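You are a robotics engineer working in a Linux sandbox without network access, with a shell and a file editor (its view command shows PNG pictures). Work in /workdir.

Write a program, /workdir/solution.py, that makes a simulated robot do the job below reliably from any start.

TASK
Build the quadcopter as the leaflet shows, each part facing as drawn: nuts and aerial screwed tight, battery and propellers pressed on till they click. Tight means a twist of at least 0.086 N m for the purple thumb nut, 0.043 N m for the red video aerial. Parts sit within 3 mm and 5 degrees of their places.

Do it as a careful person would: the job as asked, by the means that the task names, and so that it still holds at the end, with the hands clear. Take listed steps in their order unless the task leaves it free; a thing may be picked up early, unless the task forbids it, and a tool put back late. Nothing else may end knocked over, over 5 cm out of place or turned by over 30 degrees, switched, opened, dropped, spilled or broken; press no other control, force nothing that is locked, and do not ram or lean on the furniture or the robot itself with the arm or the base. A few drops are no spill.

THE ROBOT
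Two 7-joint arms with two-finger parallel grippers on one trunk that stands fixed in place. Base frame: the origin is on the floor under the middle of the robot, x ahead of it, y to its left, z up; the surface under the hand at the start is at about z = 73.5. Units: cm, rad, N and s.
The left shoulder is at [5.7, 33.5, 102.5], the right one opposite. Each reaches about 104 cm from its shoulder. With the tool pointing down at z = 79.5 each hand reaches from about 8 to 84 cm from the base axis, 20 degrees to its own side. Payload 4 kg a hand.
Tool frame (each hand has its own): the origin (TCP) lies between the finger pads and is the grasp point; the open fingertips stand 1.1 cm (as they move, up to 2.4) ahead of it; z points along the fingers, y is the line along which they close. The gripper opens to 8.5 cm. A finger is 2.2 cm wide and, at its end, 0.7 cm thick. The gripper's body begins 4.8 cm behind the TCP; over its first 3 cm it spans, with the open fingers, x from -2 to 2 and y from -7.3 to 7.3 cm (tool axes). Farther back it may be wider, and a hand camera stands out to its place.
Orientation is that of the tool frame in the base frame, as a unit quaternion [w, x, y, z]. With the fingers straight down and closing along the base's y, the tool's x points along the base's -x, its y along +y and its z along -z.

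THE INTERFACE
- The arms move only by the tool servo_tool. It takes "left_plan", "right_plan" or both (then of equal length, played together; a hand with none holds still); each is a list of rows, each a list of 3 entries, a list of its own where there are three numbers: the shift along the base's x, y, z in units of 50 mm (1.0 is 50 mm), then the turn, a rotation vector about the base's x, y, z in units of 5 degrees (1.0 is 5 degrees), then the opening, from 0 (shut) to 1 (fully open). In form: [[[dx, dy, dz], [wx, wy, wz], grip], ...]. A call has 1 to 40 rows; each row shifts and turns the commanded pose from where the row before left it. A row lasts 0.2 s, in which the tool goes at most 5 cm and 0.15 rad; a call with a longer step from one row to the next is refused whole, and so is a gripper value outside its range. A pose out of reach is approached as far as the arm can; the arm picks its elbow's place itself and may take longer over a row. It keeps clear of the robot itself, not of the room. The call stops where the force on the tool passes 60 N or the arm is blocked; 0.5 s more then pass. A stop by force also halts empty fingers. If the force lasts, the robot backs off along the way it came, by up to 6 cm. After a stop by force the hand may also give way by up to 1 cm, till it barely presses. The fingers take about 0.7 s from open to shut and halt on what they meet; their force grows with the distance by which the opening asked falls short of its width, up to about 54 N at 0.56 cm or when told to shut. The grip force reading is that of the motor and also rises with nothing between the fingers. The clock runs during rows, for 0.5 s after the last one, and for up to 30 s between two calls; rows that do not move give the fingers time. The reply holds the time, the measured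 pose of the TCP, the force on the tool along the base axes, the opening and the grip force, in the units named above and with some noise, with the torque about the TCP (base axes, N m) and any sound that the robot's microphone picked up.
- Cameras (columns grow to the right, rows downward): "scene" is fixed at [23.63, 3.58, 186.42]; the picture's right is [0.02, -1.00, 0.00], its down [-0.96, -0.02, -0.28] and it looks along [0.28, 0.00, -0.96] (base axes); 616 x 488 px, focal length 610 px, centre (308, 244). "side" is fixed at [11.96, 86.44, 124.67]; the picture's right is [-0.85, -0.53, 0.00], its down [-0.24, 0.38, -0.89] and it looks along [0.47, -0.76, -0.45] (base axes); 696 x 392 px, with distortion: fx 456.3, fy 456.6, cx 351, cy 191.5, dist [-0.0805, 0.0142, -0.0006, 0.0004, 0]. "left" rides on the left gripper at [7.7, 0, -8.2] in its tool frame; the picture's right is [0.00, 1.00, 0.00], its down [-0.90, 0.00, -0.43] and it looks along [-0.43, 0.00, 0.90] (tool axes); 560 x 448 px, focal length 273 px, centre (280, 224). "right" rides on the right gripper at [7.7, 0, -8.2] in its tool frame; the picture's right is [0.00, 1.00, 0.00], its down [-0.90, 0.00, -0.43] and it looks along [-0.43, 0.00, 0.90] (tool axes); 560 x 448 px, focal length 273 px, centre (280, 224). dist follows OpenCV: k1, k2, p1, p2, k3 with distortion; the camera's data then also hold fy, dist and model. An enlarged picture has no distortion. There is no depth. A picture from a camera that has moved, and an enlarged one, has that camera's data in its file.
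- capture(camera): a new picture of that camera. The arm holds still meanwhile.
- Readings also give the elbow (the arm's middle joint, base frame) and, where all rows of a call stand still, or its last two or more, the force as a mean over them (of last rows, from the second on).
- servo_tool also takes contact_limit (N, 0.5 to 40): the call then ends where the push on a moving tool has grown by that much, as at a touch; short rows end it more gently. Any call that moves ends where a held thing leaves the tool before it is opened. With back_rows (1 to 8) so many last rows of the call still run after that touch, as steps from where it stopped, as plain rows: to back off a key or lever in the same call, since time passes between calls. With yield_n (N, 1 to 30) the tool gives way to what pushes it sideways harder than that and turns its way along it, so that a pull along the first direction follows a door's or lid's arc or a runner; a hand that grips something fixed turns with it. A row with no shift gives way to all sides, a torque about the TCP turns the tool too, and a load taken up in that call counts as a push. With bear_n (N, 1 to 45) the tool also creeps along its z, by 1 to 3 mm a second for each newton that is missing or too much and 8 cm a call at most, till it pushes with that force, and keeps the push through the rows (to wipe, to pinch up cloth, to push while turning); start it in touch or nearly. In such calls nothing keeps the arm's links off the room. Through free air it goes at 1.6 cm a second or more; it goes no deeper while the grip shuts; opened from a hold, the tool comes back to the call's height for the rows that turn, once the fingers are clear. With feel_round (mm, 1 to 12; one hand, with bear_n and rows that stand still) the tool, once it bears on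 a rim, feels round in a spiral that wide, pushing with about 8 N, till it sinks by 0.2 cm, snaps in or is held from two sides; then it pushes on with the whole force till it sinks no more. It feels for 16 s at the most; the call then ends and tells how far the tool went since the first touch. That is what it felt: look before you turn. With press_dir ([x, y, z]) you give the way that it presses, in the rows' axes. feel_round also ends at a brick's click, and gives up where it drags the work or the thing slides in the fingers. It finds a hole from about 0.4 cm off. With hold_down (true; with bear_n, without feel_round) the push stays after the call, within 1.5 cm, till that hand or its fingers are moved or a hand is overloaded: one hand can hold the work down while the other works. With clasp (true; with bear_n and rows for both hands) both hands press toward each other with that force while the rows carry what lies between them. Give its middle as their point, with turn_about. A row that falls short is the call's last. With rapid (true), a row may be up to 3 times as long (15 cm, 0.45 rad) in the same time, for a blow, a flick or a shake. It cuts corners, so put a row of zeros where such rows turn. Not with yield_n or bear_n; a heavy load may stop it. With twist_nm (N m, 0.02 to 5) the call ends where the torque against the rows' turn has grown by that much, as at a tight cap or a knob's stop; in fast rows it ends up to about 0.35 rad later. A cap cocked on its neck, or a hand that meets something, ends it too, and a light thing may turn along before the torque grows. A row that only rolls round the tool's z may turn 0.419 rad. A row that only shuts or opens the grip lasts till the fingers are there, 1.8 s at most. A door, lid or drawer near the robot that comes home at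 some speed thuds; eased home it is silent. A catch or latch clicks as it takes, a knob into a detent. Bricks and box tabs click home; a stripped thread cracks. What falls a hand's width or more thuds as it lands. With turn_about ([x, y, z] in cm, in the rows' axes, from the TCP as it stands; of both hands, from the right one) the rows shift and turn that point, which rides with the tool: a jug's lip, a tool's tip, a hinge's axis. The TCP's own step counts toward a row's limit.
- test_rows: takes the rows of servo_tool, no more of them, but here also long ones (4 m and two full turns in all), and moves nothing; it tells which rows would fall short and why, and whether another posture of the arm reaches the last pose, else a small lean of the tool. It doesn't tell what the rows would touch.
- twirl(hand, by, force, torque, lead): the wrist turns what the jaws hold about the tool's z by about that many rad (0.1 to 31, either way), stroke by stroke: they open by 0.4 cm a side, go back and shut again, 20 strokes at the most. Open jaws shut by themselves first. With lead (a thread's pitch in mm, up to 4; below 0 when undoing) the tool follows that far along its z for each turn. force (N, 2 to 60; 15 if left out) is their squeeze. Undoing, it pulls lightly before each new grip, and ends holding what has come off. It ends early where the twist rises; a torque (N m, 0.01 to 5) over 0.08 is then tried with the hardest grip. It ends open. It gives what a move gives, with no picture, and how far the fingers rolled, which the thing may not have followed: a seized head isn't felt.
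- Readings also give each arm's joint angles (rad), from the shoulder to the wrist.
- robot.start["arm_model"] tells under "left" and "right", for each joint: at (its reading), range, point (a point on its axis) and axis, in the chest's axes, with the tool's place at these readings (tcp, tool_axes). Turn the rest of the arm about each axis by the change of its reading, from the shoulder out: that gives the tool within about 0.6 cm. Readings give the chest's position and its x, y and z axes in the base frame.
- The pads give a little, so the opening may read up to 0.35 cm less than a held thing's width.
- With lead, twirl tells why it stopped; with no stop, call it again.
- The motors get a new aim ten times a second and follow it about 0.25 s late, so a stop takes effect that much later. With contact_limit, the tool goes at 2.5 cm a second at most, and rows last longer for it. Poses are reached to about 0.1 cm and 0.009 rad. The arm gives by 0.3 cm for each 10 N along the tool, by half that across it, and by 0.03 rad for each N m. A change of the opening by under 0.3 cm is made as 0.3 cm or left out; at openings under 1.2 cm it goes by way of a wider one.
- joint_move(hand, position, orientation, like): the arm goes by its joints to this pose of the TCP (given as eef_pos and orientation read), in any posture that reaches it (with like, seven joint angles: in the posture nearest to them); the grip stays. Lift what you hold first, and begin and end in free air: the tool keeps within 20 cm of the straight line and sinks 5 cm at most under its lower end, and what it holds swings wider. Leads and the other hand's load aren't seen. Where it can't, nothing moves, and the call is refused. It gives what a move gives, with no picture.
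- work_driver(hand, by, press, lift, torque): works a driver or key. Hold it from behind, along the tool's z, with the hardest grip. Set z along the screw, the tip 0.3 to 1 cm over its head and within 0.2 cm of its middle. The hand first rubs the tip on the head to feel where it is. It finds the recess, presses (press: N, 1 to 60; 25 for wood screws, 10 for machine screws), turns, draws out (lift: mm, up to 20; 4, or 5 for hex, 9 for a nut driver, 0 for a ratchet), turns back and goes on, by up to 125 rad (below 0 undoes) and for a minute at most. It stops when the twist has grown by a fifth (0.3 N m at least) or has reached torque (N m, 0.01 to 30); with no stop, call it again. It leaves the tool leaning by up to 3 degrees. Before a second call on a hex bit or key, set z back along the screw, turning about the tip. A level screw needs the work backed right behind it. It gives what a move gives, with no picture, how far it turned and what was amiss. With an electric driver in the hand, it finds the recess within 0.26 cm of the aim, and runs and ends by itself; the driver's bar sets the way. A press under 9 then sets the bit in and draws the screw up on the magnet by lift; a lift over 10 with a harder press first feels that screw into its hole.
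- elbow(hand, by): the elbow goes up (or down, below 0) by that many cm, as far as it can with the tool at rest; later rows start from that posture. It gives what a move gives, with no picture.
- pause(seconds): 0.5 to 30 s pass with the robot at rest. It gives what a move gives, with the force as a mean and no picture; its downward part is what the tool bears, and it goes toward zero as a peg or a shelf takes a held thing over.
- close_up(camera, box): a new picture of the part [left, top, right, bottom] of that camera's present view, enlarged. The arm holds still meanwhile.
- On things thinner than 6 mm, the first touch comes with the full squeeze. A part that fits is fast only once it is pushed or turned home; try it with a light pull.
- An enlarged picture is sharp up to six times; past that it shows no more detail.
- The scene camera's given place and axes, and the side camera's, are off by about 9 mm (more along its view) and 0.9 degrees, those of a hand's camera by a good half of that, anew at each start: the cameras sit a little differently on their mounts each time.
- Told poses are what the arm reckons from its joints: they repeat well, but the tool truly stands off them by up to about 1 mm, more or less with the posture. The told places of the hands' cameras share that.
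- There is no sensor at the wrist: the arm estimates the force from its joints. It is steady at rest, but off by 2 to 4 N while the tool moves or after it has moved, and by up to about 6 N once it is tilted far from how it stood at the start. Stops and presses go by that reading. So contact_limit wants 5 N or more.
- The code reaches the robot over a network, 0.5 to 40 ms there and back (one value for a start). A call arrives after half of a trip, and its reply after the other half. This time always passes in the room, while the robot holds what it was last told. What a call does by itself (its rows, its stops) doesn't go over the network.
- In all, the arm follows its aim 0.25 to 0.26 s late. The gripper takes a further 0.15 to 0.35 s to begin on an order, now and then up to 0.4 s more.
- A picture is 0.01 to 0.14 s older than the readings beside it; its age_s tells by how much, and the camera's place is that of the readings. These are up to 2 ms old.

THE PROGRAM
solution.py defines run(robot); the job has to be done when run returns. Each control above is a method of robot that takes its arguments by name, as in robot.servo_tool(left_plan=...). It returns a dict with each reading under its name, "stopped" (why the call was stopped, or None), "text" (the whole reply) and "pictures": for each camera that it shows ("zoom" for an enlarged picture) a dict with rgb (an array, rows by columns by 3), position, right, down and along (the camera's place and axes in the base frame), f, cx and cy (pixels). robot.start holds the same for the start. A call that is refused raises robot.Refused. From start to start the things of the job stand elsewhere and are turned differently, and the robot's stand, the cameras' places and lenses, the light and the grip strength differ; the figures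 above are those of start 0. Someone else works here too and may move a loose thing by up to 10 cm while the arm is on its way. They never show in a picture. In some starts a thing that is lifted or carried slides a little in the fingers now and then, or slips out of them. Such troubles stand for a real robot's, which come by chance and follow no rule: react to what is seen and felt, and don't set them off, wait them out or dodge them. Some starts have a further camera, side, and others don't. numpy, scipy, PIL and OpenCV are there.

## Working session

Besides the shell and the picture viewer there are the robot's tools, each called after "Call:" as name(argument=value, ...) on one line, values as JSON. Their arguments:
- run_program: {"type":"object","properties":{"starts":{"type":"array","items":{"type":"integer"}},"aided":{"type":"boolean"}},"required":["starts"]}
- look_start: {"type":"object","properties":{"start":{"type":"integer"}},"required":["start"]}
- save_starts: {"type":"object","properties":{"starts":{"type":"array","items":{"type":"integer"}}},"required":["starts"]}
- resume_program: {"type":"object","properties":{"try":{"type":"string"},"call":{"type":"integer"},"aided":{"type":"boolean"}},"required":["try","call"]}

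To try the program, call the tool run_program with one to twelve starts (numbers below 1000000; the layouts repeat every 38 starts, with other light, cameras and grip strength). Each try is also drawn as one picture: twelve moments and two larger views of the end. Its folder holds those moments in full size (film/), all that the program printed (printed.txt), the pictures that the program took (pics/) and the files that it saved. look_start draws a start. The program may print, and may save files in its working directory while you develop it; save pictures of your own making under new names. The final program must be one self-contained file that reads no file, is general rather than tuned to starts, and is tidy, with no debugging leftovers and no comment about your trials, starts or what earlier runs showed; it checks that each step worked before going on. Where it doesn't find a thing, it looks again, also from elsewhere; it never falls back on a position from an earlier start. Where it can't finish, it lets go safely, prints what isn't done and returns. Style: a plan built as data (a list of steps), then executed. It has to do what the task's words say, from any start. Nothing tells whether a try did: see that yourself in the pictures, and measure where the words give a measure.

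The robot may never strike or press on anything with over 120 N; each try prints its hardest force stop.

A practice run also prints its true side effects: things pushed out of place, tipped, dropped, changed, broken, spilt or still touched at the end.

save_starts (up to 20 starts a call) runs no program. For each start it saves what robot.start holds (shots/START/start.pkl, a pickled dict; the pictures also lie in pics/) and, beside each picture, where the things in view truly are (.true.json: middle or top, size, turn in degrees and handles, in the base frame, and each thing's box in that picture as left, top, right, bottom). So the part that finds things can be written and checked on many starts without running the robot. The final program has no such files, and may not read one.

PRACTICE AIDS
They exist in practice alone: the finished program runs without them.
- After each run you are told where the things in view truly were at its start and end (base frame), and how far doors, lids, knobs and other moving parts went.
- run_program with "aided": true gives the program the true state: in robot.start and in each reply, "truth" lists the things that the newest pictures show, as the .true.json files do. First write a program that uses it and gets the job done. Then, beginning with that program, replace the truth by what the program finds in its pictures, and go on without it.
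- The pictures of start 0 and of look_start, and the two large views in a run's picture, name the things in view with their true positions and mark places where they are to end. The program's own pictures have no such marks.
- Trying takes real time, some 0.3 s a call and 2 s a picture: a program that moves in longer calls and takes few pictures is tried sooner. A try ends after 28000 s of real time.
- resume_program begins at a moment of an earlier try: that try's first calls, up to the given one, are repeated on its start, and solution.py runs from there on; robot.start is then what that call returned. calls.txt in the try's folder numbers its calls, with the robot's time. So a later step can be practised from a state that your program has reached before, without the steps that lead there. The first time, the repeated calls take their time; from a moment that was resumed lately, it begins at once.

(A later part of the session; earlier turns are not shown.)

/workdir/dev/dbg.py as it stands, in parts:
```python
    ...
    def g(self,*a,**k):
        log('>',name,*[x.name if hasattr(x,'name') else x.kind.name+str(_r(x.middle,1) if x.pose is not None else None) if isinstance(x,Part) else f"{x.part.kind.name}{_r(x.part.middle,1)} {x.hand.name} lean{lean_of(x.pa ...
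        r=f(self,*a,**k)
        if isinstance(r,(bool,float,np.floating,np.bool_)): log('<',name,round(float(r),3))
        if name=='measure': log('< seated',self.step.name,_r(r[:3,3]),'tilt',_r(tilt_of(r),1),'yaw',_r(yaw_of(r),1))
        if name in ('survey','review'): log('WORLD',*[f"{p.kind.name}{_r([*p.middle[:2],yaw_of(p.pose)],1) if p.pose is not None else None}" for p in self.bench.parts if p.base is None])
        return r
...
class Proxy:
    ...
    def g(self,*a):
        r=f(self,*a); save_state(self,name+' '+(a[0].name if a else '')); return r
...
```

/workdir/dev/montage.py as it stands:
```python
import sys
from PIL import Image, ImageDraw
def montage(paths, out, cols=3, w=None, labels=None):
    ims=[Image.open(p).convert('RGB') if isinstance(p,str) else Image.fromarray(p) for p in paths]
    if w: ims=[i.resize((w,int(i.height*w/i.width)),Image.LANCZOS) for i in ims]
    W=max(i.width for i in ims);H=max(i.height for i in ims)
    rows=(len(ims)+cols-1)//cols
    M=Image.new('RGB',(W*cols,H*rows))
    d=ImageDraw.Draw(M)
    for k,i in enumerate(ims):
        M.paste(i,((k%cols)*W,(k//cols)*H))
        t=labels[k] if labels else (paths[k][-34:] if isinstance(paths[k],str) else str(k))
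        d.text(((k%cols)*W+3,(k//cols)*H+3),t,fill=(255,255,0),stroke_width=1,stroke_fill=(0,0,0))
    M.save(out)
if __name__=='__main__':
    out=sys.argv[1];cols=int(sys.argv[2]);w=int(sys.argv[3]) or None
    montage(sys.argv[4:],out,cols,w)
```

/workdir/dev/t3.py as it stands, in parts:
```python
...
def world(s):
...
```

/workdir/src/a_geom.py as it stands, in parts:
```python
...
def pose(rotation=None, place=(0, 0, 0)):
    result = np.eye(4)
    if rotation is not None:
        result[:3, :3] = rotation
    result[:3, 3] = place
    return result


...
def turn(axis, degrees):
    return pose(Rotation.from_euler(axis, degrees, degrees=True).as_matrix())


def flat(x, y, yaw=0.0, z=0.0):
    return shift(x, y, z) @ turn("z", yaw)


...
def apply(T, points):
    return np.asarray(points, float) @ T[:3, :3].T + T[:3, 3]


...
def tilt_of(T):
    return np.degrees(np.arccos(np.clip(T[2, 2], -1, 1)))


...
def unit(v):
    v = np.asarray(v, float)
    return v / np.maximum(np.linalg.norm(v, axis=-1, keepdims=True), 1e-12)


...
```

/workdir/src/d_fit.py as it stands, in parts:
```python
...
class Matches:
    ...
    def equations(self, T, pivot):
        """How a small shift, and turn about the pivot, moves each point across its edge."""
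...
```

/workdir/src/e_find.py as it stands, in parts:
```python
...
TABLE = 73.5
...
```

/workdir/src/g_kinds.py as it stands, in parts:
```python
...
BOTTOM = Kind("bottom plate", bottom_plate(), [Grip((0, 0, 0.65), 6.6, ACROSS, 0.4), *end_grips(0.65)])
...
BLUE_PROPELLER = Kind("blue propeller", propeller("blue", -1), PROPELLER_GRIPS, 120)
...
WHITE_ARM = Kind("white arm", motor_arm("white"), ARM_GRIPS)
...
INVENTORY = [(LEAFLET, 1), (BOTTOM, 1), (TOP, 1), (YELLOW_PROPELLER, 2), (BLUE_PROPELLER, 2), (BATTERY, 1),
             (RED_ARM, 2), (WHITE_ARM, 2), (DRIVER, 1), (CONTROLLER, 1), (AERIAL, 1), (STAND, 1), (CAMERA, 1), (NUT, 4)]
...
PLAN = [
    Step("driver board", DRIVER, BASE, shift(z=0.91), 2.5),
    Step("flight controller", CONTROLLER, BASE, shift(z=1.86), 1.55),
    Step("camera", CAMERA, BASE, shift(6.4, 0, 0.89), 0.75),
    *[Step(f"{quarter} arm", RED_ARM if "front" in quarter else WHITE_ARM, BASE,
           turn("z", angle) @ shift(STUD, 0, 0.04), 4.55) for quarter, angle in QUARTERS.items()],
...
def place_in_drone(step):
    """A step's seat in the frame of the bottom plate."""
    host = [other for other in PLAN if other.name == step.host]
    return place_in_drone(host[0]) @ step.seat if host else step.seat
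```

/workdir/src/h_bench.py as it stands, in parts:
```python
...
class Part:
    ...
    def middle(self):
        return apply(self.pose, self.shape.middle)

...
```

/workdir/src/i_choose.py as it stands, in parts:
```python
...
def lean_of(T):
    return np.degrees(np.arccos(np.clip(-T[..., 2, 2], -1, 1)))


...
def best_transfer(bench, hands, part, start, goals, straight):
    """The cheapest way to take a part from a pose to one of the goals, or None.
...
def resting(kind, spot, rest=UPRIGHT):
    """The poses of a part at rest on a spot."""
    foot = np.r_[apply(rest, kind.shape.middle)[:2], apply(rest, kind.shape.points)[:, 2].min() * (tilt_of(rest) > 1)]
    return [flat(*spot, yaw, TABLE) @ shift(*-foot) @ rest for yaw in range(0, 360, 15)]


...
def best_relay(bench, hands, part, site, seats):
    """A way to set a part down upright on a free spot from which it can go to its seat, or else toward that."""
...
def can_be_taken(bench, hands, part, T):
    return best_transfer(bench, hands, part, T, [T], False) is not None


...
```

```bash
cd /workdir; cat src/k_look.py src/l_handle.py
```

```text
# ----------------------------------------------------------------------------
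# Looking, with the hands' cameras.
# ----------------------------------------------------------------------------

SURVEY_HEIGHT = TABLE + 38.5
CALIBRATION_VIEWS = [(-130, 0, 19), (-90, 22, 22), (-45, 0, 19), (45, 0, 19), (90, -10, 27), (130, 0, 19)]
OUTWARD, INWARD = [(55, 5, 90), (55, 30, 90)], [(55, 56, -90), (55, 30, -90)]
ASLANT = [(42, 30, 40), (42, 5, 30), (62, 5, 30), (64, 30, 45), (60, 42, 180), (56, 12, 165)]
FREE, HELD, SLID = (1, 1, 1, 4, 4, 8), (0.1, 0.1, 0.03, 1, 1, 1), (0.3, 0.05, 0.5, 1, 8, 8)
PINCHED = (1.5, 1.5, 0.03, 0.3, 0.3, 20)
LOOSELY_SEATED, THREADED = (0.1, 0.1, 0.4, 3, 3, 5), (0.04, 0.04, 0.4, 0.7, 0.7, 1)
SLIDES = [UPRIGHT, shift(z=0.6), *(turn(axis, angle) for axis in "yz" for angle in (7, -7))]
SURE = 0.48


class Observer(Mover):
    def sweep(self, hand, stations):
        views = []
        hand.opening = FULL_OPENING
        for x, y, yaw in stations:
            self.head_for(hand, tool_at((x, y * hand.side, SURVEY_HEIGHT), yaw * hand.side))
            views += [hand.shoot((middle, 0.45), 0.5) for middle in (0.25, 0.75)]
        return views

    def survey(self):
        """Look the table over from both sides, calibrating the cameras in between."""
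        for hand in self.hands:
            hand.unwind(SURVEY_HEIGHT)
        outward = {hand: self.sweep(hand, OUTWARD) for hand in self.hands}
        views = sum(outward.values(), [])
        self.take_stock(views)
        for hand in self.hands[::-1]:
            self.calibrate(hand)
            for view in outward[hand]:
                view.camera = view.told @ hand.correction
            views += self.sweep(hand, INWARD)
        self.take_stock(views)
        self.find_missing(views)

    def take_stock(self, views):
        bench = self.bench
        bench.table = Chart(views).tabletop()
        bench.identify(views, [bench.leaflet])
        bench.identify(views, bench.parts[1:])

    def review(self):
        """Look the table over again, since something is not as it was thought to be."""
        views = []
        for hand in self.hands:
            self.park(self.hands[hand is self.hands[0]])
            hand.unwind(SURVEY_HEIGHT)
            views += self.sweep(hand, INWARD + OUTWARD)
        self.bench.confirm(views)
        self.seek(views)
        self.find_missing(views)

    def find_missing(self, views):
        """Look from further sides for what the views did not show."""
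        for hand in self.hands:
            if self.bench.missing():
                views = views + self.sweep(hand, ASLANT)
                self.seek(views)

    def seek(self, views):
        """Seek what is missing, first as it usually lies and then any way up, and examine what turns up."""
        bench = self.bench
        missing = bench.missing()
        if missing:
            bench.identify(views, missing)
        for part in (part for part in missing if part.kind.grips):
            if part.pose is not None:
                self.examine(part)
            if part.pose is None:
                for part.pose in rummage(views, bench.looks_of(part), bench.scene(UP, np.inf), bench.table)[:2]:
                    if self.examine(part):
                        break

    def examine(self, part):
        """Look at a part's place from all round to see just how it lies; whether it is there."""
        bench, kind = self.bench, self.bench.looks_of(part)
        middle, views = part.middle, []
        hand = min(self.hands, key=lambda hand: abs(np.linalg.norm((middle - hand.shoulder)[:2]) - 50))
        hand.opening = FULL_OPENING
        for roll in (-140, -70, 0, 70, 140):
            facing = hand.bearing(tool_at(middle, 0)) + 180 + roll
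            for lean, distance in ((10, 23), (0, 26), (25, 30), (-15, 26), (30, 42), (0, 40)):
                T = hand.aimed_at(middle, facing, lean, distance)
                if hand.strain(T) < 0.9 and bench.room(form_of_hand(FULL_OPENING), T) > 2.5:
                    self.head_for(hand, T)
                    views.append(hand.shoot_at([middle], kind.shape.radius + 2))
                    break
        scene = bench.scene(middle, kind.shape.radius + 12, bench.pieces_of(part))
        if views:
            part.pose = pin_down(views, kind, [*rummage(views, kind, scene, bench.table), part.pose], scene)
        return part.pose is not None

    def calibrate(self, hand):
        """Look at one part from all round, and correct the camera's mount till the views agree."""
        def tour(part):
            facing = hand.bearing(tool_at(part.middle, 0)) + 180
            return np.array([hand.aimed_at(part.middle, facing + roll, lean, distance)
                             for roll, lean, distance in CALIBRATION_VIEWS])

        def drawback(part):
            room = min(self.bench.room(form_of_hand(FULL_OPENING), T) for T in tour(part))
            return hand.strain(tour(part)).max() + (room < 3) + 0.3 * (part.shape.radius < 4) + 0.2 * (part.kind.period == 120)

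        targets = [part for part in self.bench.known() if part.kind.grips and part.kind.period]
        for part in sorted(targets, key=drawback)[:4]:
            sightings = []
            for T in tour(part):
                self.head_for(hand, T)
                view = hand.shoot_at(part.cloud, 1.5)
                around_it = self.surroundings(hand, view, part)
                found = fit([view], part.shape, part.pose, around_it, (2, 2, 0.3, 0.3, 0.3, 10), 2.0)
                found = fit([view], part.shape, found.pose, around_it, FREE, 0.4)
                if found.score > 0.5:
                    sightings.append((view, found.pose))
            if len(sightings) >= 5 and hand.calibrate(sightings, part.shape) < 0.07:
                return
        raise Trouble(f"the {hand.name} camera could not be calibrated")

    def surroundings(self, hand, view, *but):
        """What else may show near some parts: the hand itself, its load and their neighbours."""
        scene = self.bench.scene(but[0].middle, but[0].shape.radius + 3, [*but, hand.load, self.bench.leaflet])
        scene.append((view.fingers, view.tool))
        if hand.load and hand.load not in but:
            scene.append((hand.load.shape, view.tool @ hand.load_pose))
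        return scene

    def spot(self, hand, part):
        """Measure a part that should lie about where it was last seen."""
        view = hand.shoot_at(part.cloud, 1.2)
        around_it = self.surroundings(hand, view, part)
        guesses = [part.pose @ turn("z", spin) for spin in ((0, 90, 180, 270) if part.kind is CONTROLLER else (0,))]
        fits = [fit([view], part.shape, guess, around_it, ON_TABLE, 0.8) for guess in guesses]
        merits = [found.score * likeness(view, part.shape, found.pose, around_it) for found in fits]
        if max(merits) < 0.4:
            part.pose = None
            raise Trouble(f"the {part.kind.name} is not where it was")
        part.pose = fits[np.argmax(merits)].pose

    def measure_grasp(self, hand, part, grip):
        """Measure a part that the fingers have just shut on, which may have turned it; its pose in the hand."""
        view = hand.shoot_at(part.cloud, 0.8)
        point = apply(part.pose, grip.point)
        guesses = [about(point, turn("z", angle)) @ part.pose for angle in (0, 6, -6, 12, -12, 18, -18, 24, -24)]
        found = best_fit(view, part.shape, guesses, self.surroundings(hand, view, part), PINCHED, 0.4)
        return inverse(view.tool) @ found.pose if found.score > SURE else None

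    def measure_load(self, hand, view):
        """Measure how the load sits in the fingers. It may have turned a little, but not slid."""
        part = hand.load
        part.pose = view.tool @ hand.load_pose
        point = apply(hand.load_pose, hand.grip.point)
        around_it = self.surroundings(hand, view, part)
        found = fit([view], part.shape, part.pose, around_it, HELD, 0.3, view.tool)
        if found.score < 0.7 or apart(part.shape, part.pose, found.pose) > 0.12:
            guesses = [view.tool @ about(point, slide) @ hand.load_pose for slide in SLIDES]
            slid = best_fit(view, part.shape, guesses, around_it, SLID, 0.6, view.tool, max(0.75, found.score))
            found = slid if slid.score > found.score else found
        load_pose = inverse(view.tool) @ found.pose
        if found.score < SURE or np.linalg.norm(apply(load_pose, hand.grip.point) - point) > 0.2:
            raise Trouble(f"the {part.kind.name} has slid in the fingers")
        part.pose, hand.load_pose = found.pose, load_pose

    def measure_drone(self, hand, view, span):
        bench = self.bench
        point = hand.tool[:3, 3]
        guesses = [about(point, turn("z", angle)) @ bench.base.pose for angle in (0, -3, 3, -6, 6, -9, -12, -16, -20)]
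        around_it = self.surroundings(hand, view, *bench.built.values())
        found = best_fit(view, bench.drone.shape, guesses, around_it, ON_TABLE, span)
        if found.score < SURE:
            raise Trouble("the drone is not where it was")
        bench.base.pose = found.pose

    def measure_host(self, hand, view, host, span):
        """Measure the drone, and then the part of it that is to take another, as that has some play."""
        self.measure_drone(hand, view, span)
        if host is not self.bench.base:
            around_it = self.surroundings(hand, view, host)
            host.pose = fit([view], host.shape, host.pose, around_it, (0.1, 0.1, 0.01, 0.03, 0.03, 1), 0.2).pose


# ----------------------------------------------------------------------------
# Handling: taking parts up and setting them down.
# ----------------------------------------------------------------------------

MOST_MOVES = 12


class Handler(Observer):
    site = None

    def approach(self, transfer):
        transfer.hand.opening = min(FULL_OPENING, transfer.grip.width + 2.5)
        self.travel(transfer.hand, transfer.part.pose @ transfer.hold @ shift(z=-4.5))

    def grasp(self, transfer):
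        part, hand, grip = transfer.part, transfer.hand, transfer.grip
        tool, load_pose = part.pose @ transfer.hold, None
        hand.opening = transfer.opening
        hand.go(tool @ shift(z=-3.5), tool @ shift(z=-2.5))
        if hand.go(tool, contact_limit=8):
            hand.set_opening(0)
            if abs(hand.width + 0.1 - grip.width) < 0.35:
                load_pose = self.measure_grasp(hand, part, grip)
        if load_pose is None:
            hand.shunned.append((tool, 0.9))
            hand.set_opening(max(transfer.opening, hand.width))
            hand.go(tool @ shift(z=-5))
            if part.base is None:
                part.pose = None
            raise Trouble(f"the fingers did not get hold of the {part.kind.name}")
        part.pose = hand.tool @ load_pose
        hand.load, hand.grip, hand.load_pose, hand.origin = part, grip, load_pose, part.pose

    def take(self, transfer):
        """Take up a part as planned; False if it lies so differently that it has to be planned anew."""
        part, hand, planned = transfer.part, transfer.hand, transfer.part.pose
        self.approach(transfer)
        self.spot(hand, part)
        if not part.kind.period:
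            part.pose = part.pose @ turn("z", yaw_of(inverse(part.pose) @ planned))
        if apart(part.shape, planned, part.pose) > 0.8:
            return False
        self.grasp(transfer)
        hand.slide(1.5 * UP)
        self.check_load(hand)
        return True

    def lower(self, hand, goal, force=8):
        """Lower the load toward a pose till it touches; how high above that pose it is then."""
        hand.go(shift(z=hand.tool[2, 3] - (goal @ inverse(hand.load_pose))[2, 3]) @ goal @ inverse(hand.load_pose))
        return self.sink(hand, goal, force)

    def sink(self, hand, goal, force):
        hand.slide(-(self.height_over(hand, goal) + 0.6 + 0.05 * force) * UP, 0.2, contact_limit=force)
        self.check_load(hand)
        return self.height_over(hand, goal)

    def height_over(self, hand, goal):
        return (hand.tool @ hand.load_pose)[2, 3] - goal[2, 3]

    def release(self, hand, play=0.7):
        if hand.load:
            hand.load.pose, hand.load = hand.tool @ hand.load_pose, None
            hand.set_opening(hand.grip.width + play)
        hand.slide(-4.5 * hand.tool[:3, 2])

    def set_down(self, hand, goal):
        part = hand.load
        self.travel(hand, shift(z=1.2) @ goal @ inverse(hand.load_pose))
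        self.measure_load(hand, hand.shoot_at(apply(hand.tool @ hand.load_pose, part.shape.points)))
        hand.go(shift(z=0.8) @ goal @ inverse(hand.load_pose))
        if self.lower(hand, goal, 6) > 0.35:
            raise Trouble(f"the {part.kind.name} met something where it was to be set down")
        self.release(hand)
        part.pose = goal
        if tilt_of(goal) < 5:
            return self.spot(hand, part)
        hand.slide(-6 * hand.tool[:3, 2])
        if not self.examine(part):
            raise Trouble(f"the {part.kind.name} is not where it was set down")

    def let_go(self, hand):
        """Put back what the hand holds, and raise the hand."""
        if hand.load and hand.load.base is None:
            hand.slide(1.5 * UP)
            self.check_load(hand)
            goal = best_berth(self.bench, hand, self.site)
            self.head_for(hand, shift(z=2.5) @ goal @ inverse(hand.load_pose))
            self.lower(hand, goal, 6)
            self.release(hand, 1.4)
        if hand.load:
            self.release(hand)
        for _ in range(3):
            if hand.tool[2, 3] < TABLE + 17:
                hand.slide((TABLE + 18 - hand.tool[2, 3]) * UP)

    def carry(self, part, choose):
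        """Move a part as the choice has it, choosing anew if it is found elsewhere."""
        for _ in range(4):
            transfer = choose()
            if transfer is None:
                raise Trouble(f"there is no way to take the {part.kind.name}")
            if self.take(transfer):
                return self.set_down(transfer.hand, transfer.goal)
        raise Trouble(f"the {part.kind.name} keeps moving")

    def rake(self, part):
        """Draw a part over the table with the fingertips, to where it may be taken."""
        for measured in (False, True):
            choice = best_rake(self.bench, self.hands, part)
            if choice is None:
                raise Trouble(f"there is no way to take the {part.kind.name}")
            hand, tool, way = choice
            hand.opening = RAKE_OPENING
            self.travel(hand, shift(z=4) @ tool)
            if not measured:
                self.spot(hand, part)
        if hand.go(tool, contact_limit=6):
            hand.slide(way, 0.5, contact_limit=10)
        hand.slide(8 * UP)
        self.review()

    def move_aside(self, part):
        """Set a part down in a better place. If it can't be taken, move a neighbour instead, or rake it."""
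        bench = self.bench
        for mover in [part, *bench.neighbours(part.shape, part.pose, 4.0, [part])]:
            if can_be_taken(bench, self.hands, mover, mover.pose):
                step = next(step for step in PLAN if step.kind is mover.kind and step.name not in bench.built)
                seats = [flat(*self.site, TABLE) @ place_in_drone(step) @ turn("z", spin) for spin in mover.kind.spins]
                return self.carry(mover, lambda: best_relay(bench, self.hands, mover, self.site, seats))
        self.rake(part)

    def prepare_site(self):
        """Choose where to build, clear that place and bring the bottom plate there."""
        bench = self.bench
        if bench.base.pose is None:
            raise Trouble(f"the {BASE} was not found")
        self.site = best_site(bench, self.hands)
        goal = flat(*self.site, TABLE)
        moved = apart(BOTTOM.shape, goal, bench.base.pose) > 0.5
        for _ in range(MOST_MOVES):
            hampering = [part for part in bench.loose()
                         if in_the_way(self.site, part, part.pose) and (moved or part.kind not in EARLY)]
            if moved and not hampering and not can_be_taken(bench, self.hands, bench.base, bench.base.pose):
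                hampering = bench.neighbours(BOTTOM.shape, bench.base.pose, 4.0)
            if not hampering:
                break
            self.move_aside(hampering[0])
        if moved:
            self.carry(bench.base, lambda: best_transfer(bench, self.hands, bench.base, bench.base.pose, [goal], False))
```

```bash
cd /workdir; cat src/m_build.py src/z_run.py; cat dev/dbg.py dev/quick.py dev/t3.py dev/st.py
```

```text
# ----------------------------------------------------------------------------
# Building: mounting one part after the other.
# ----------------------------------------------------------------------------

PITCH = 0.7
SNUG, TIGHT, AMPLE = 0.05, 0.12, 0.25
NUDGES = [(0, 0), (0, 0), (0.12, 0), (-0.06, 0.1), (-0.06, -0.1)]


class Mounting:
    """One step of the plan, done with a part that the hand has taken."""

    def __init__(self, handler, step, transfer):
        self.handler, self.step, self.hand = handler, step, transfer.hand
        self.part, self.host = transfer.part, handler.bench.built[step.host]
        self.seat_on_host = inverse(self.host.pose) @ transfer.goal

    @property
    def seat(self):
        return self.host.pose @ self.seat_on_host

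    def insert(self):
        """Lower the load over its pins, trying again a little aside if it lands on top of them.

        Once it is on the pins it is not pulled back, as the drone might come with it.
        """
        hand, step = self.hand, self.step
        self.handler.travel(hand, shift(z=step.lead + 1.0) @ self.seat @ inverse(hand.load_pose))
        for nudge in NUDGES:
            goal = self.line_up(shift(*nudge))
            height = self.handler.lower(hand, goal)
            if height > step.stop + 0.25:
                height = self.handler.sink(hand, goal, step.shove)
            if height < max(step.stop + 0.25, step.lead - 0.4):
                self.part.pose = hand.tool @ hand.load_pose
                self.part.ride_on(self.handler.bench.base)
                return
            hand.slide((step.lead + 0.6 - height) * UP)
        raise Trouble(f"the {step.name} does not go down onto its seat")

    def line_up(self, nudge):
        """Bring the load just over its seat, by pictures that show both; the pose to lower it to."""
        hand, part = self.hand, self.part
        for attempt in range(4):
            view = hand.shoot_at(np.r_[self.host.cloud, apply(hand.tool @ hand.load_pose, part.shape.points)], 0.3)
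            self.handler.measure_load(hand, view)
            self.handler.measure_host(hand, view, self.host, 0.3 if attempt else 1.0)
            goal = self.seat @ nudge
            if not part.kind.period:
                goal = goal @ turn("z", yaw_of(inverse(goal) @ part.pose))
            off = inverse(goal) @ part.pose
            if attempt and np.linalg.norm(off[:2, 3]) < 0.07 and abs(yaw_of(off)) < 0.7:
                break
            hand.go(shift(z=self.step.lead + 0.35) @ goal @ inverse(hand.load_pose))
            self.handler.check_load(hand)
        return goal

    def screw(self):
        """Twirl the load down till it is snug, with the fingers centred anew between spells, and tighten it."""
        hand, part = self.hand, self.part
        grip_height = hand.tool[2, 3] - part.pose[2, 3]
        hand.load = None
        for _ in range(8):
            reply = hand.send("twirl", hand=hand.name, by=13, force=15, torque=SNUG, lead=PITCH)
            hand.opening = max(hand.width, hand.grip.width + 0.7)
            height = self.measure()[2, 3]
            starts = np.array([tool_at(apply(self.seat, (0, 0, max(0, height) + grip_height)), yaw_of(hand.tool @ DOWN) + back)
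                               for back in (0, 45, 90)])
            hand.go(starts[np.argmin(np.maximum(hand.strain(starts), hand.strain(starts @ turn("z", self.step.tightening))))])
            if reply["stopped"] and height < 0.22 and self.tighten() > TIGHT:
                return
        raise Trouble(f"the {self.step.name} does not screw tight")

    def tighten(self):
        """Turn on with the hardest grip, pushing so that the drone does not turn along; the twist reached (N m)."""
        hand, twists, reached = self.hand, [], 0.0
        hand.set_opening(0)
        hand.bear(self.step.push)
        while len(twists) < 8 and reached < AMPLE:
            hand.play([hand.row(rotation=-np.radians(self.step.tightening / 8) * UP)], bear_n=self.step.push)
            twists.append(hand.reading("wrist_torque")[2])
            reached = max(reached, sum(twists[-3:]) / 3)
        hand.bear(1)
        hand.set_opening(hand.grip.width + 0.7)
        return reached

    def press(self):
        """Press the load down, harder and harder, till it clicks."""
        hand = self.hand
        for force in (20, 33, 45, 45):
            if not hand.clicked:
                hand.bear(force)
        for _ in range(3):
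            if not hand.clicked:
                hand.slide(-0.25 * UP)
        hand.bear(1, 8)

    def measure(self):
        """Measure the part on the drone; its pose as seen from its seat."""
        hand, part, step = self.hand, self.part, self.step
        view = hand.shoot_at(np.r_[self.host.cloud, part.cloud], 0.3)
        self.handler.measure_host(hand, view, self.host, 0.8)
        guesses = [shift(z=z) @ self.seat for z in np.arange(0, step.stop + step.lead, 0.3)]
        slack = THREADED if step.fastening == "screw" else LOOSELY_SEATED
        found = best_fit(view, part.shape, guesses, self.handler.surroundings(hand, view, part), slack, 0.4)
        if found.score < SURE:
            part.ride_on(None)
            part.pose = None
            raise Trouble(f"the {step.name} is not on its seat")
        part.pose = found.pose
        return inverse(self.seat) @ found.pose

    def sits_right(self):
        off = self.measure()
        return np.linalg.norm(off[:3, 3]) < 0.25 and tilt_of(off) < 4 and (abs(yaw_of(off)) < 4 or not self.part.kind.period)

    def finish(self):
        """Fasten the part, let go of it and check it."""
        hand, step = self.hand, self.step
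        if step.fastening == "screw":
            self.screw()
        if step.fastening == "press":
            self.press()
        self.handler.release(hand)
        if not self.sits_right():
            raise Trouble(f"the {step.name} does not sit right")
        if step.fastening == "press" and not hand.clicked:
            raise Trouble(f"the {step.name} did not click")
        self.part.pose = self.seat
        self.handler.bench.attach(step.name, self.part)
        hand.shunned.clear()


class Builder(Handler):
    def seats(self, step):
        return [self.bench.built[step.host].pose @ step.seat @ turn("z", spin) for spin in step.kind.spins]

    def fetch(self, step):
        """Take up a part for a step, after moving what keeps it from going straight to its seat."""
        bench = self.bench
        for _ in range(MOST_MOVES):
            parts = [part for part in bench.loose() if part.kind is step.kind]
            if not parts or bench.base.pose is None:
                raise Trouble(f"the {BASE if parts else step.kind.name} was not found")
            self.site = np.r_[bench.base.pose[:2, 3], yaw_of(bench.base.pose)]
            seats = self.seats(step)
            options = [best_transfer(bench, self.hands, part, part.pose, seats, True) for part in parts]
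            hampering = bench.neighbours(step.kind.shape, seats[0], 0.8)
            if not any(options) and not any(can_be_taken(bench, self.hands, parts[0], seat) for seat in seats):
                hampering += [part for part in bench.loose() if in_the_way(self.site, part, part.pose)]
            if hampering or not any(options):
                self.move_aside((hampering + parts)[0])
                continue
            transfer = min(filter(None, options), key=lambda option: option.cost)
            if self.take(transfer):
                return transfer
        raise Trouble(f"no {step.kind.name} could be taken up")

    def mount(self, step):
        if self.bench.perched():
            return self.mend(step, self.bench.perched())
        transfer = self.fetch(step)
        # Should this try fail, the next one is made with another hold.
        transfer.hand.shunned.append((transfer.goal @ transfer.hold, 0.6))
        transfer.hand.clicked = False
        mounting = Mounting(self, step, transfer)
        mounting.insert()
        mounting.finish()

    def mend(self, step, part):
        """Go on with a part that was left on the drone unfinished."""
        seat = min(self.seats(step), key=lambda seat: apart(part.shape, seat, part.pose))
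        transfer = best_transfer(self.bench, self.hands, part, seat, [seat], True)
        if transfer is None:
            raise Trouble(f"the {step.name} can't be reached")
        mounting = Mounting(self, step, transfer)
        self.approach(transfer)
        sits_right = mounting.sits_right()
        self.grasp(transfer)
        if step.fastening == "none" and not sits_right:
            part.ride_on(None)
            transfer.hand.slide((step.lead + 0.5) * UP)
            mounting.insert()
        mounting.finish()

    def stand_clear(self):
        for hand in self.hands:
            self.let_go(hand)
        for hand in self.hands:
            self.park(hand)

    def recover(self):
        self.stand_clear()
        self.review()


# ----------------------------------------------------------------------------
# The job.
# ----------------------------------------------------------------------------

ATTEMPTS = 8


def persist(action, remedy):
    """Try an action, with the remedy after each failure; whether it worked in the end."""
    for attempt in range(ATTEMPTS):
        try:
            if attempt:
                remedy()
            action()
            return True
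        except Exception as trouble:
            report(trouble)
    return False


def report(trouble):
    print(f"Trouble: {trouble}.")


def run(robot):
    builder = Builder(robot)
    jobs = [("finding the parts", builder.survey, builder.stand_clear),
            ("clearing a place to build", builder.prepare_site, builder.recover),
            *[(f"mounting the {step.name}", partial(builder.mount, step), builder.recover) for step in PLAN]]
    while jobs and persist(*jobs[0][1:]):
        jobs.pop(0)
    persist(builder.stand_clear, builder.stand_clear)
    print("Not done: " + ", ".join(name for name, *_ in jobs) if jobs else "The quadcopter is built.")
# ---- development hooks (never in the final file)
import pickle, time, os, traceback
DBG=dict(n=0,calls=0,fits=[],t0=time.time())
def _r(a,n=2): return np.round(np.asarray(a,float),n).tolist()
LOG=open('log.txt','w',buffering=1)
def log(*a): print(f"[{DBG['calls']}]",*a,file=LOG)
_fit=fit
def fit(views,shape,guess,others,slack,span,frame=np.eye(4)):
    r=_fit(views,shape,guess,others,slack,span,frame)
    import sys
    fr=sys._getframe(1)
    while fr.f_code.co_name in ('best_fit','<listcomp>'): fr=fr.f_back
    who=fr.f_code.co_name
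    if who!='trial':
        name=next((k.name for k,_ in INVENTORY if k.shape is shape),'drone')
        d=inverse(guess)@r.pose; v=views[0]
        log(f"  fit#{v.n} {who} {name} score {r.score:.2f} n{r.seen} d{_r(r.pose[:3,3]-guess[:3,3])} rot{_r(np.degrees(to_step(r.pose@inverse(guess))[3:]),1)}")
        with open('fits.pkl','ab') as f: pickle.dump(dict(n=v.n,who=who,name=name,guess=guess,pose=r.pose,slack=slack,span=span,
            shape=name if name!='drone' else [(s.rings,s.paint) for s in shape.solids],
            others=[(next((k.name for k,_ in INVENTORY if k.shape is sh),None) or [(s.rings,s.paint) for s in sh.solids],T) for sh,T in others]),f)
    return r
_shoot=Hand.shoot
def shoot(self,*a):
    v=_shoot(self,*a); DBG['calls']+=1; v.n=DBG['calls']; os.makedirs('v',exist_ok=True)
    cv2.imwrite(f'v/{v.n}.png',v.rgb[...,::-1])
    pickle.dump(dict(told=v.told,camera=v.camera,f=v.f,centre=v.centre,tool=v.tool,width=self.width,hand=self.name),open(f'v/{v.n}.pkl','wb'))
    return v
Hand.shoot=shoot
_send=Hand.send
def send(self,control,**k):
    r=_send(self,control,**k); DBG['calls']+=1
    rows=k.get(self.name+'_plan'); opts={a:b for a,b in k.items() if not a.endswith('_plan')}
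    extra=[l for l in r['text'].split('\n') if not l.startswith(('left_','right_','time','chest','left joints','right joints'))]
    if not hasattr(self,'cmd') or r['stopped'] or not rows or set(opts)-{'contact_limit'}: self.cmd=np.array(self.reading('eef_pos'),float)
    else: self.cmd=self.cmd+5*np.sum([x[0] for x in rows],0)
    log(f"{self.name[0]} {control if not rows else len(rows)} {opts or ''} t{r['time']:.0f} p{_r(self.tool[:3,3])} e{_r(self.reading('eef_pos')-self.cmd)} w{self.width} F{self.reading('contact_force')}{' T'+str(self.reading('wrist_torque')[2]) if 'bear_n' in k else ''}".replace(', ',','),*extra)
    return r
Hand.send=send
def _trace(cls,name):
    f=getattr(cls,name)
    def g(self,*a,**k):
        log('>',name,*[x.name if hasattr(x,'name') else x.kind.name+str(_r(x.middle,1) if x.pose is not None else None) if isinstance(x,Part) else f"{x.part.kind.name}{_r(x.part.middle,1)} {x.hand.name} lean{lean_of(x.part.pose@x.hold):.0f}/{lean_of(x.goal@x.hold):.0f} open{x.opening:.1f} cost{x.cost:.2f}" if isinstance(x,Transfer) else _r(x) if isinstance(x,float) else '' for x in a],f"real {time.time()-DBG['t0']:.0f}")
        r=f(self,*a,**k)
        if isinstance(r,(bool,float,np.floating,np.bool_)): log('<',name,round(float(r),3))
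        if name=='measure': log('< seated',self.step.name,_r(r[:3,3]),'tilt',_r(tilt_of(r),1),'yaw',_r(yaw_of(r),1))
        if name in ('survey','review'): log('WORLD',*[f"{p.kind.name}{_r([*p.middle[:2],yaw_of(p.pose)],1) if p.pose is not None else None}" for p in self.bench.parts if p.base is None])
        return r
    setattr(cls,name,g)
for n in ('survey','review','calibrate','take','set_down','let_go','move_aside','prepare_site','lower','mount','mend','search','rake'):
    if hasattr(Builder,n): _trace(Builder,n)
for n in ('line_up','screw','tighten','press','measure'): _trace(Mounting,n)
_trace(Hand,'calibrate')
def save_state(b,tag):
    st=dict(calls=DBG['calls'],site=b.site,table=b.bench.table,parts=[(p.placed,p.base is not None) for p in b.bench.parts],built={k:b.bench.parts.index(p) for k,p in b.bench.built.items()},
        hands=[dict(correction=h.correction,bias=h.bias,parked=h.parked,opening=h.opening) for h in b.hands])
    st['start']={k:b.hands[0].robot.start[k] for k in ('arm_model','pictures','chest position')}
    pickle.dump(st,open(f'state_{DBG["calls"]}.pkl','wb')); log('STATE',tag)
def load_state(b,st):
    b.site=st['site']; b.bench.table=st['table']; DBG['calls']=st['calls']
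    for p,(T,on) in zip(b.bench.parts,st['parts']): p.placed=T; p.base=b.bench.base if on else None
    b.bench.built={k:b.bench.parts[i] for k,i in st['built'].items()}
    b.bench.drone=Kind('drone',[s.moved(inverse(b.bench.base.pose)@p.pose) for p in b.bench.built.values() for s in p.shape.solids])
    for h,d in zip(b.hands,st['hands']): h.__dict__.update(d)
class Proxy:
    def __init__(s,robot,extra): s.r=robot; s.start={**robot.start,**extra}
    def __getattr__(s,k): return getattr(s.r,k)
def resumed(robot,path):
    st=pickle.load(open(path,'rb')); st['calls']+=1
    b=Builder(Proxy(robot,{**robot.pause(seconds=0.5),**st['start']})); load_state(b,st); return b
def report(t):
    log('TROUBLE',t)
    if not isinstance(t,Trouble): log(traceback.format_exc()); print('BUG',DBG['calls'],repr(t)[:80])
    elif not QUIET: print(DBG['calls'],str(t)[:50])
QUIET=True
def _saving(name):
    f=getattr(Builder,name)
    def g(self,*a):
        r=f(self,*a); save_state(self,name+' '+(a[0].name if a else '')); return r
    setattr(Builder,name,g)
for n in ('survey','prepare_site','mount','review'): _saving(n)
_review=Builder.review
def review(self):
    robot=self.hands[0].robot
    if 'truth' in robot.start:
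        self.stand_clear()
        r=robot.capture(camera='scene'); DBG['calls']+=1
        os.makedirs('v',exist_ok=True); cv2.imwrite(f"v/scene{DBG['calls']}.png",r['pictures']['scene']['rgb'][...,::-1])
        old=DBG.get('truth',robot.start['truth']); DBG['truth']=r['truth']
        for t in r['truth']:
            if not any(o['name']==t['name'] and np.linalg.norm(np.subtract(o['centre'],t['centre']))<0.3 for o in old) and (t['tilt']>3 or t['foot_top_z'][0]<73.7 or np.linalg.norm(np.subtract(t['centre'][:2],self.bench.base.pose[:2,3]))>14):
                log('TRUTH',t['name'],t['centre'],'yaw',t['yaw'],'tilt',t['tilt'],'foot',t['foot_top_z'][0])
    return _review(self)
Builder.review=review
def _screw(self):
    hand=self.hand; hand.load=None
    hand.send("twirl",hand=hand.name,by=2,force=15,torque=SNUG,lead=PITCH); hand.opening=max(hand.width,hand.grip.width+0.7)
    self.seat_on_host=self.seat_on_host@shift(z=self.step.stop-0.03)
Mounting.screw=_screw
"""offline planner test on the true layouts (props placed at random)"""
exec(open('/workdir/dev/lib.py').read())
class R: pass
NAMES={'drone bottom plate':BOTTOM,'blue motor driver board':DRIVER,'purple flight controller':CONTROLLER,'small drone camera':CAMERA,'drone top plate':TOP,'red motor arm':RED_ARM,'white motor arm':WHITE_ARM,'purple thumb nut':NUT,'red video aerial':AERIAL,'grey flight battery':BATTERY,'yellow propeller':YELLOW_PROPELLER}
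def world(s):
    r=R(); r.start=pickle.load(open(f'/workdir/shots/{s}/start.pkl','rb')); B=Builder(r); b=B.bench
    g=sorted(glob.glob(f'/workdir/runs/*_start{s}/state_5?.pkl'))
    if g:
        st=pickle.load(open(g[-1],'rb')); b.table=st['table']
        for p,(T,on) in zip(b.parts,st['parts']): p.placed=T
    else:
        vs=[View(a['pic']) for a in pickle.load(open(f'/workdir/runs/011_start{s}/views.pkl','rb'))[:12]]
        b.table=Chart(vs).tabletop(); b.identify(vs,b.parts[:1]); b.identify(vs,b.parts[1:])
    return B
def say(tag,p,o): 
    return f" {tag}:{p.kind.name[:7]}"+(f"({o.hand.name[0]}{o.cost:.1f}"+(f",{lean_of(p.pose@o.hold):.0f}°" if lean_of(p.pose@o.hold)>3 else '')+")" if o else 'NONE')
def play(B,s):
    b=B.bench
    t=time.time(); site=B.site=best_site(b,B.hands); line=f"{s} plate {b.base.pose[:2,3].round()} site {site.round()}"
    goal=flat(*site,TABLE); moved=apart(BOTTOM.shape,goal,b.base.pose)>.5
    for p in b.loose():
        if in_the_way(site,p,p.pose) and (moved or p.kind not in EARLY):
            st=next(x for x in PLAN if x.kind is p.kind); o=best_relay(b,B.hands,p,site,[goal@place_in_drone(st)@turn('z',a) for a in p.kind.spins]); line+=say('CLEAR',p,o)
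            if o: p.pose=o.goal
    if moved: line+=say('MOVE',b.base,best_transfer(b,B.hands,b.base,b.base.pose,[goal],False)); b.base.pose=goal
    for st in PLAN:
        for k in range(4):
            parts=[p for p in b.loose() if p.kind is st.kind]
            os_=[(best_transfer(b,B.hands,p,p.pose,B.seats(st),True),p) for p in parts]; os_=[o for o in os_ if o[0]]
            if os_: break
            o=best_relay(b,B.hands,parts[0],site,B.seats(st)); line+=say('RELAY',parts[0],o)
            if not o: break
            parts[0].pose=o.goal
        if os_: o,p=min(os_,key=lambda o:o[0].cost); line+=f" {o.hand.name[0]}{o.cost:.1f}" if o.cost>.8 else ''; p.pose=o.goal
        else: p=parts[0]; p.pose=B.seats(st)[0]; line+=' FAIL'
        p.ride_on(b.base); b.built[st.name]=p
    print(line,round(time.time()-t),'s',flush=True)
if __name__=='__main__':
    for s in map(int,sys.argv[1:]): play(world(s),s)
exec(open('/workdir/dev/lib.py').read())
class R: pass
def builder(path):
    st=pickle.load(open(path,'rb')); r=R(); r.start={**pickle.load(open('/workdir/shots/0/start.pkl','rb')),**st['start']}
    b=Builder(r)
    b.site=st['site']; b.bench.table=st['table']
    for p,(T,on) in zip(b.bench.parts,st['parts']): p.placed=T; p.base=b.bench.base if on else None
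    b.bench.built={k:b.bench.parts[i] for k,i in st['built'].items()}
    b.bench.drone=Kind('drone',[s.moved(inverse(b.bench.base.pose)@p.pose) for p in b.bench.built.values() for s in p.shape.solids])
    for h,d in zip(b.hands,st['hands']): h.__dict__.update(d)
    return b
```

```bash
cd /workdir; cat dev/lib.py | head -40; cat dev/build.sh dev/lg.sh; ls runs | sed 's/_start.*//' | sort | uniq -c | tr '\n' ' '; (OMP_NUM_THREADS=1 timeout 500 python dev/t3.py 0 1 2 3 4 5 > /tmp/a.txt 2>&1 &  OMP_NUM_THREADS=1 timeout 500 python dev/t3.py 6 7 8 9 10 11 > /tmp/b.txt 2>&1; wait); cat /tmp/a.txt /tmp/b.txt
```

```text
import sys,glob,pickle,json,time
sys.path.insert(0,'/workdir/dev')
for f in sorted(glob.glob('/workdir/src/[a-z]_*.py')): exec(compile(open(f).read(),f,'exec'))
from montage import montage
def draw(view,shape,T,others=(),col=(255,0,255),im=None,zoom=1,span=0.1):
    if im is None: im=cv2.resize((255*(view.rgb/255.)**0.8).astype(np.uint8),None,fx=zoom,fy=zoom,interpolation=cv2.INTER_CUBIC)
    o=Outline(view,shape,T,others,count=3000)
    if len(o):
        g,t=Matches(view,o,T,span).misfit(T,0.4*span)
        for u,tt in zip((view.project(apply(T,o.points))+0.5)*zoom-0.5,t):
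            cv2.circle(im,(int(u[0]*16),int(u[1]*16)),12,(0,255,255) if tt>0.2 else col,-1,cv2.LINE_AA,4)
    return im
def wire(view,solids,T,im=None,col=(255,0,255),zoom=1):
    if im is None: im=cv2.resize((255*(view.rgb/255.)**0.7).astype(np.uint8),None,fx=zoom,fy=zoom,interpolation=cv2.INTER_CUBIC)
    sh=Shape(solids); u=(view.project(apply(T,sh.points))+.5)*zoom-.5
    for e in sh.edges: cv2.line(im,tuple(np.int32(u[e[0]]*16)),tuple(np.int32(u[e[1]]*16)),col,1,cv2.LINE_AA,4)
    return im
def truth(s):
    out={}
    for f in glob.glob(f'/workdir/shots/{s}/pics/*.true.json'):
        d=json.load(open(f))
        for a in (d if isinstance(d,list) else d['things']): out[(a['name'],tuple(a['centre']))]=a
    return list(out.values())
def plan_view(b,extra=(),box=(20,110,-66,66),k=5):
    im=np.full((int((box[1]-box[0])*k),int((box[3]-box[2])*k),3),90,np.uint8)
    px=lambda P:np.int32(np.c_[(box[3]-P[:,1])*k,(box[1]-P[:,0])*k])
    cv2.fillConvexPoly(im,px(b.table),(100,140,112))
    items=[(p.shape,p.pose) for p in b.known()]+list(extra)
    sol=[(apply(T,s.rings.reshape(-1,3)),s.paint) for shp,T in items for s in shp.solids]
    for P,c in sorted(sol,key=lambda a:a[0][:,2].max()):
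        h=cv2.convexHull(px(P))
        if c=='unsure': cv2.polylines(im,[h],True,(255,0,255))
        else: cv2.fillConvexPoly(im,h,PAINTS[c])
    for y in (33.5,-33.5): cv2.circle(im,tuple(map(int,px(np.array([[5.7,y]]))[0])),int(72*k),(255,255,255))
    return im
#!/bin/bash
# usage: build.sh [extra files...] -> solution.py
cd /workdir; cat src/[a-z]_*.py "$@" > solution.py; python3 -m py_compile solution.py
#!/bin/bash
# lg.sh RUN from to [width]: log lines between two call numbers
awk -v a=$2 -v b=$3 '{n=substr($1,2)+0} n>=a && n<=b' /workdir/runs/$1/log.txt | sed 's/; the commanded pose is now the measured one//; s/contact_limit/cl/; s/ real [0-9]*//; s/, /,/g; s/-0\.0\([],]\)/0\1/g; s/0\.0\([],]\)/0\1/g' | cut -c1-${4:-170}
      1 003       1 004       1 005       1 006       1 007       1 008       1 009       4 010       8 011       1 012       2 013       1 014       1 015       1 016       1 017       1 018       1 019       1 020       1 021       1 022       1 023       4 024      12 025       1 026       1 027 0 plate [62. -3.] site [ 54.  -2. 204.] CLEAR:red arm(l0.0) CLEAR:flight (r0.0) CLEAR:camera(l0.0) MOVE:bottom (r0.0) RELAY:white a(l0.5,12°) RELAY:aerial(l1.5,35°) RELAY:battery(l0.9,35°) RELAY:yellow (r0.4,12°) 8 s
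1 plate [56. -2.] site [ 54.  -2. -72.] CLEAR:yellow (r0.0) CLEAR:camera(l0.0) MOVE:bottom (l0.0) RELAY:flight (l0.5,12°) RELAY:aerial(r1.8,24°) RELAY:aerial(l1.3,35°) RELAY:battery(r0.7,12°) 7 s
2 plate [ 67. -13.] site [ 52.  -4. 169.] CLEAR:yellow (l0.1) CLEAR:red arm(l0.0) CLEAR:flight (r0.0) MOVE:bottom (r0.0) RELAY:white a(l0.6,12°) RELAY:thumb n(l0.6,12°) RELAY:thumb n(l0.4,12°) RELAY:thumb n(l0.8,24°) RELAY:aerial(l0.9) RELAY:aerial(l1.4,35°) RELAY:yellow (l0.1) 15 s
3 plate [59. -7.] site [52. -6.  3.] CLEAR:battery(r0.0) MOVE:bottom (r0.0) RELAY:thumb n(l0.7,24°) RELAY:aerial(l0.4,12°) RELAY:aerial(l1.2,35°) 7 s
Traceback (most recent call last):
  File "/workdir/dev/t3.py", line 39, in <module>
    for s in map(int,sys.argv[1:]): play(world(s),s)
                                         ~~~~~^^^
  File "/workdir/dev/t3.py", line 12, in world
    vs=[View(a['pic']) for a in pickle.load(open(f'/workdir/runs/011_start{s}/views.pkl','rb'))[:12]]
                                            ~~~~^^^^^^^^^^^^^^^^^^^^^^^^^^^^^^^^^^^^^^^^^^^^^^
FileNotFoundError: [Errno 2] No such file or directory: '/workdir/runs/011_start4/views.pkl'
6 plate [59. 11.] site [  50.    0. -208.] CLEAR:blue pr(r0.0) CLEAR:flight (r0.0) MOVE:bottom (l0.0) RELAY:thumb n(l0.9,12°) RELAY:thumb n(l0.5,12°) RELAY:aerial(l0.9,24°) RELAY:aerial(l1.9,35°) 8 s
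7 plate [55.  4.] site [  50.    2. -163.] CLEAR:yellow (r0.0) MOVE:bottom (l0.0) l0.8 RELAY:white a(l0.8,24°) RELAY:aerial(l1.2,35°) 6 s
8 plate [56.  2.] site [  52.   -2. -105.] CLEAR:blue pr(r0.0) MOVE:bottom (l0.0) RELAY:aerial(l1.6,35°) 7 s
9 plate [46. -7.] site [46. -7.  2.] CLEAR:aerial(l1.2,35°) RELAY:red arm(l0.8,12°) 7 s
10 plate [55.  5.] site [ 48.   4. 104.] CLEAR:driver (r0.0) CLEAR:camera(l0.0) MOVE:bottom (l0.0) RELAY:thumb n(l0.5,12°) RELAY:aerial(l1.6,35°) 10 s
Traceback (most recent call last):
  File "/workdir/dev/t3.py", line 39, in <module>
    for s in map(int,sys.argv[1:]): play(world(s),s)
                                         ~~~~~^^^
  File "/workdir/dev/t3.py", line 12, in world
    vs=[View(a['pic']) for a in pickle.load(open(f'/workdir/runs/011_start{s}/views.pkl','rb'))[:12]]
                                            ~~~~^^^^^^^^^^^^^^^^^^^^^^^^^^^^^^^^^^^^^^^^^^^^^^
FileNotFoundError: [Errno 2] No such file or directory: '/workdir/runs/011_start11/views.pkl'
```

```bash
cd /workdir
cat > dev/t5.py <<'EOF'
"""offline: can each kind be righted from each of its stable poses?"""
exec(open('/workdir/dev/t3.py').read().split("if __name__")[0])
from scipy.spatial import ConvexHull, Delaunay
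def com(kind):
    P=kind.shape.points; lo,hi=P.min(0),P.max(0); g=np.random.default_rng(0).uniform(lo,hi,(60000,3)); ins=np.zeros(len(g),bool)
    for f in kind.shape.faces: ins|=((g@kind.shape.planes[f,:3].T-kind.shape.planes[f,3]).max(1)<0)
    return g[ins].mean(0)
def stable(kind):
    P=kind.shape.points; H=ConvexHull(P); c=com(kind); out=[]
    for eq in np.unique(H.equations.round(2),axis=0):
        n=unit(eq[:3]); d=(P@n).max(); on=P[P@n>d-0.03]
        R=Rotation.align_vectors([[0,0,-1]],[n])[0].as_matrix(); q=(on@R.T)[:,:2]; cc=(R@c)[:2]
        try: h=ConvexHull(q)
        except Exception: continue
        m=-(h.equations[:,:2]@cc+h.equations[:,2]).max()
        if m>0.08 and all(min(np.degrees(np.arccos(np.clip(apply(turn('z',s),n)@o,-1,1))) for s in kind.spins)>25 for o,_,_ in out): out.append((n,pose(R),m))
    return out
B=world(0); b=B.bench; site=B.site=np.r_[54,-2,204.]
b.base.pose=flat(*site,TABLE)
keep=[b.leaflet,b.base]
kinds=[k for k,_ in INVENTORY if k.grips and k not in (BLUE_PROPELLER,WHITE_ARM,BOTTOM)]
if sys.argv[1:]: kinds=[k for k in kinds if any(a in k.name for a in sys.argv[1:])]
rng=np.random.default_rng(1)
for p in b.parts:
    if p not in keep: p.pose=None
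for k in kinds:
    p=next(p for p in b.parts if p.kind is k)
    st=next(x for x in PLAN if x.kind is k); seats=[b.base.pose@place_in_drone(st)@turn('z',a) for a in k.spins]
    for n,rest,m in stable(k):
        if tilt_of(rest)<5: continue
        for spot in ((55,28),(42,-25),(66,-26)):
            t=time.time(); p.pose=resting(k,spot,rest)[rng.integers(24)]; line=f"{k.name} down{n.round(1)} m{m:.2f} {spot}"
            for _ in range(5):
                if best_transfer(b,B.hands,p,p.pose,seats,True): line+=' OK'; break
                if not can_be_taken(b,B.hands,p,p.pose): line+=' RAKE'; break
                o=best_relay(b,B.hands,p,site,seats)
                if not o: line+=' NONE'; break
                line+=f" ({o.hand.name[0]} g{k.grips.index(o.grip) if False else [id(g) for g in k.grips].index(id(o.grip))} c{o.cost:.1f} lean{lean_of(p.pose@o.hold):.0f}/{lean_of(o.goal@o.hold):.0f} tilt{tilt_of(o.goal):.0f})"
                p.pose=o.goal
                if 5<tilt_of(o.goal) and abs(tilt_of(o.goal)-tilt_of(rest))>3:
                    n2=-p.pose[2,:3]; cand=stable(k); r=max(cand,key=lambda c:(c[0]@n2 if tilt_of(c[1])<tilt_of(p.pose) else -2))[1]
                    p.pose=resting(k,p.middle[:2],r)[rng.integers(24)]; line+=f"->{tilt_of(r):.0f}"; 
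            print(line,round(time.time()-t),'s',flush=True)
    p.pose=None
EOF
(OMP_NUM_THREADS=1 nohup python dev/t5.py > /tmp/t5.txt 2>&1 &) ; dev/build.sh dev/dbg.py dev/quick.py; sleep 60; cat /tmp/t5.txt
```

```text
top plate down[0. 0. 1.] m1.57 (55, 28) (l g3 c1.5 lean0/0 tilt180) (r g2 c3.0 lean52/58 tilt70)->0 OK 3 s
top plate down[0. 0. 1.] m1.57 (42, -25) (l g3 c3.0 lean45/55 tilt80)->0 OK 1 s
top plate down[0. 0. 1.] m1.57 (66, -26) (l g3 c3.1 lean52/58 tilt70)->0 OK 1 s
yellow propeller down[-0.1 -0.2  1. ] m0.13 (55, 28) (l g2 c4.4 lean47/56 tilt70)->2 OK 4 s
yellow propeller down[-0.1 -0.2  1. ] m0.13 (42, -25) (r g3 c4.3 lean35/59 tilt70)->2 OK 4 s
yellow propeller down[-0.1 -0.2  1. ] m0.13 (66, -26) (r g2 c4.4 lean53/49 tilt70)->2 OK 4 s
yellow propeller down[0.3 0.4 0.9] m0.49 (55, 28) (l g3 c5.1 lean45/55 tilt50)->2 OK 1 s
yellow propeller down[0.3 0.4 0.9] m0.49 (42, -25) (l g3 c4.7 lean52/58 tilt40)->2 OK 1 s
yellow propeller down[0.3 0.4 0.9] m0.49 (66, -26) (r g3 c4.7 lean45/55 tilt50)->2 OK 1 s
battery down[-1. -0. -0.] m1.45 (55, 28) (r g0 c1.2 lean35/55 tilt0) OK 0 s
battery down[-1. -0. -0.] m1.45 (42, -25) (l g0 c1.2 lean45/45 tilt0) OK 0 s
battery down[-1. -0. -0.] m1.45 (66, -26) (r g0 c1.2 lean52/38 tilt0) OK 0 s
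battery down[ 0. -1. -0.] m1.48 (55, 28) (r g1 c1.9 lean52/38 tilt0) OK 0 s
battery down[ 0. -1. -0.] m1.48 (42, -25) (l g1 c2.1 lean45/35 tilt10)->0 OK 2 s
battery down[ 0. -1. -0.] m1.48 (66, -26) (r g1 c1.9 lean35/45 tilt10)->0 OK 2 s
battery down[-0. -0.  1.] m1.33 (55, 28) (l g0 c1.3 lean35/45 tilt100)->90 (l g0 c1.3 lean52/38 tilt0) OK 1 s
battery down[-0. -0.  1.] m1.33 (42, -25) (r g0 c1.1 lean35/45 tilt100)->90 (r g0 c1.2 lean45/45 tilt0) OK 1 s
battery down[-0. -0.  1.] m1.33 (66, -26) (r g0 c1.2 lean35/45 tilt100)->90 (r g0 c1.2 lean52/38 tilt0) OK 1 s
battery down[ 0.  1. -0.] m1.48 (55, 28) (l g1 c2.0 lean52/38 tilt0) OK 0 s
battery down[ 0.  1. -0.] m1.48 (42, -25) (r g1 c1.8 lean35/45 tilt10)->0 OK 3 s
battery down[ 0.  1. -0.] m1.48 (66, -26) (r g1 c1.7 lean35/45 tilt10)->0 OK 3 s
battery down[1. 0. 0.] m1.45 (55, 28) (l g0 c1.3 lean52/38 tilt0) OK 0 s
battery down[1. 0. 0.] m1.45 (42, -25) (l g0 c1.2 lean45/45 tilt0) OK 0 s
battery down[1. 0. 0.] m1.45 (66, -26) (r g0 c1.3 lean35/55 tilt0) OK 0 s
red arm down[-1.  0. -0.] m0.69 (55, 28) (r g2 c2.0 lean45/45 tilt0) OK 0 s
red arm down[-1.  0. -0.] m0.69 (42, -25) (l g2 c1.9 lean45/45 tilt0) OK 1 s
red arm down[-1.  0. -0.] m0.69 (66, -26) (r g2 c1.9 lean45/45 tilt0) OK 0 s
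```

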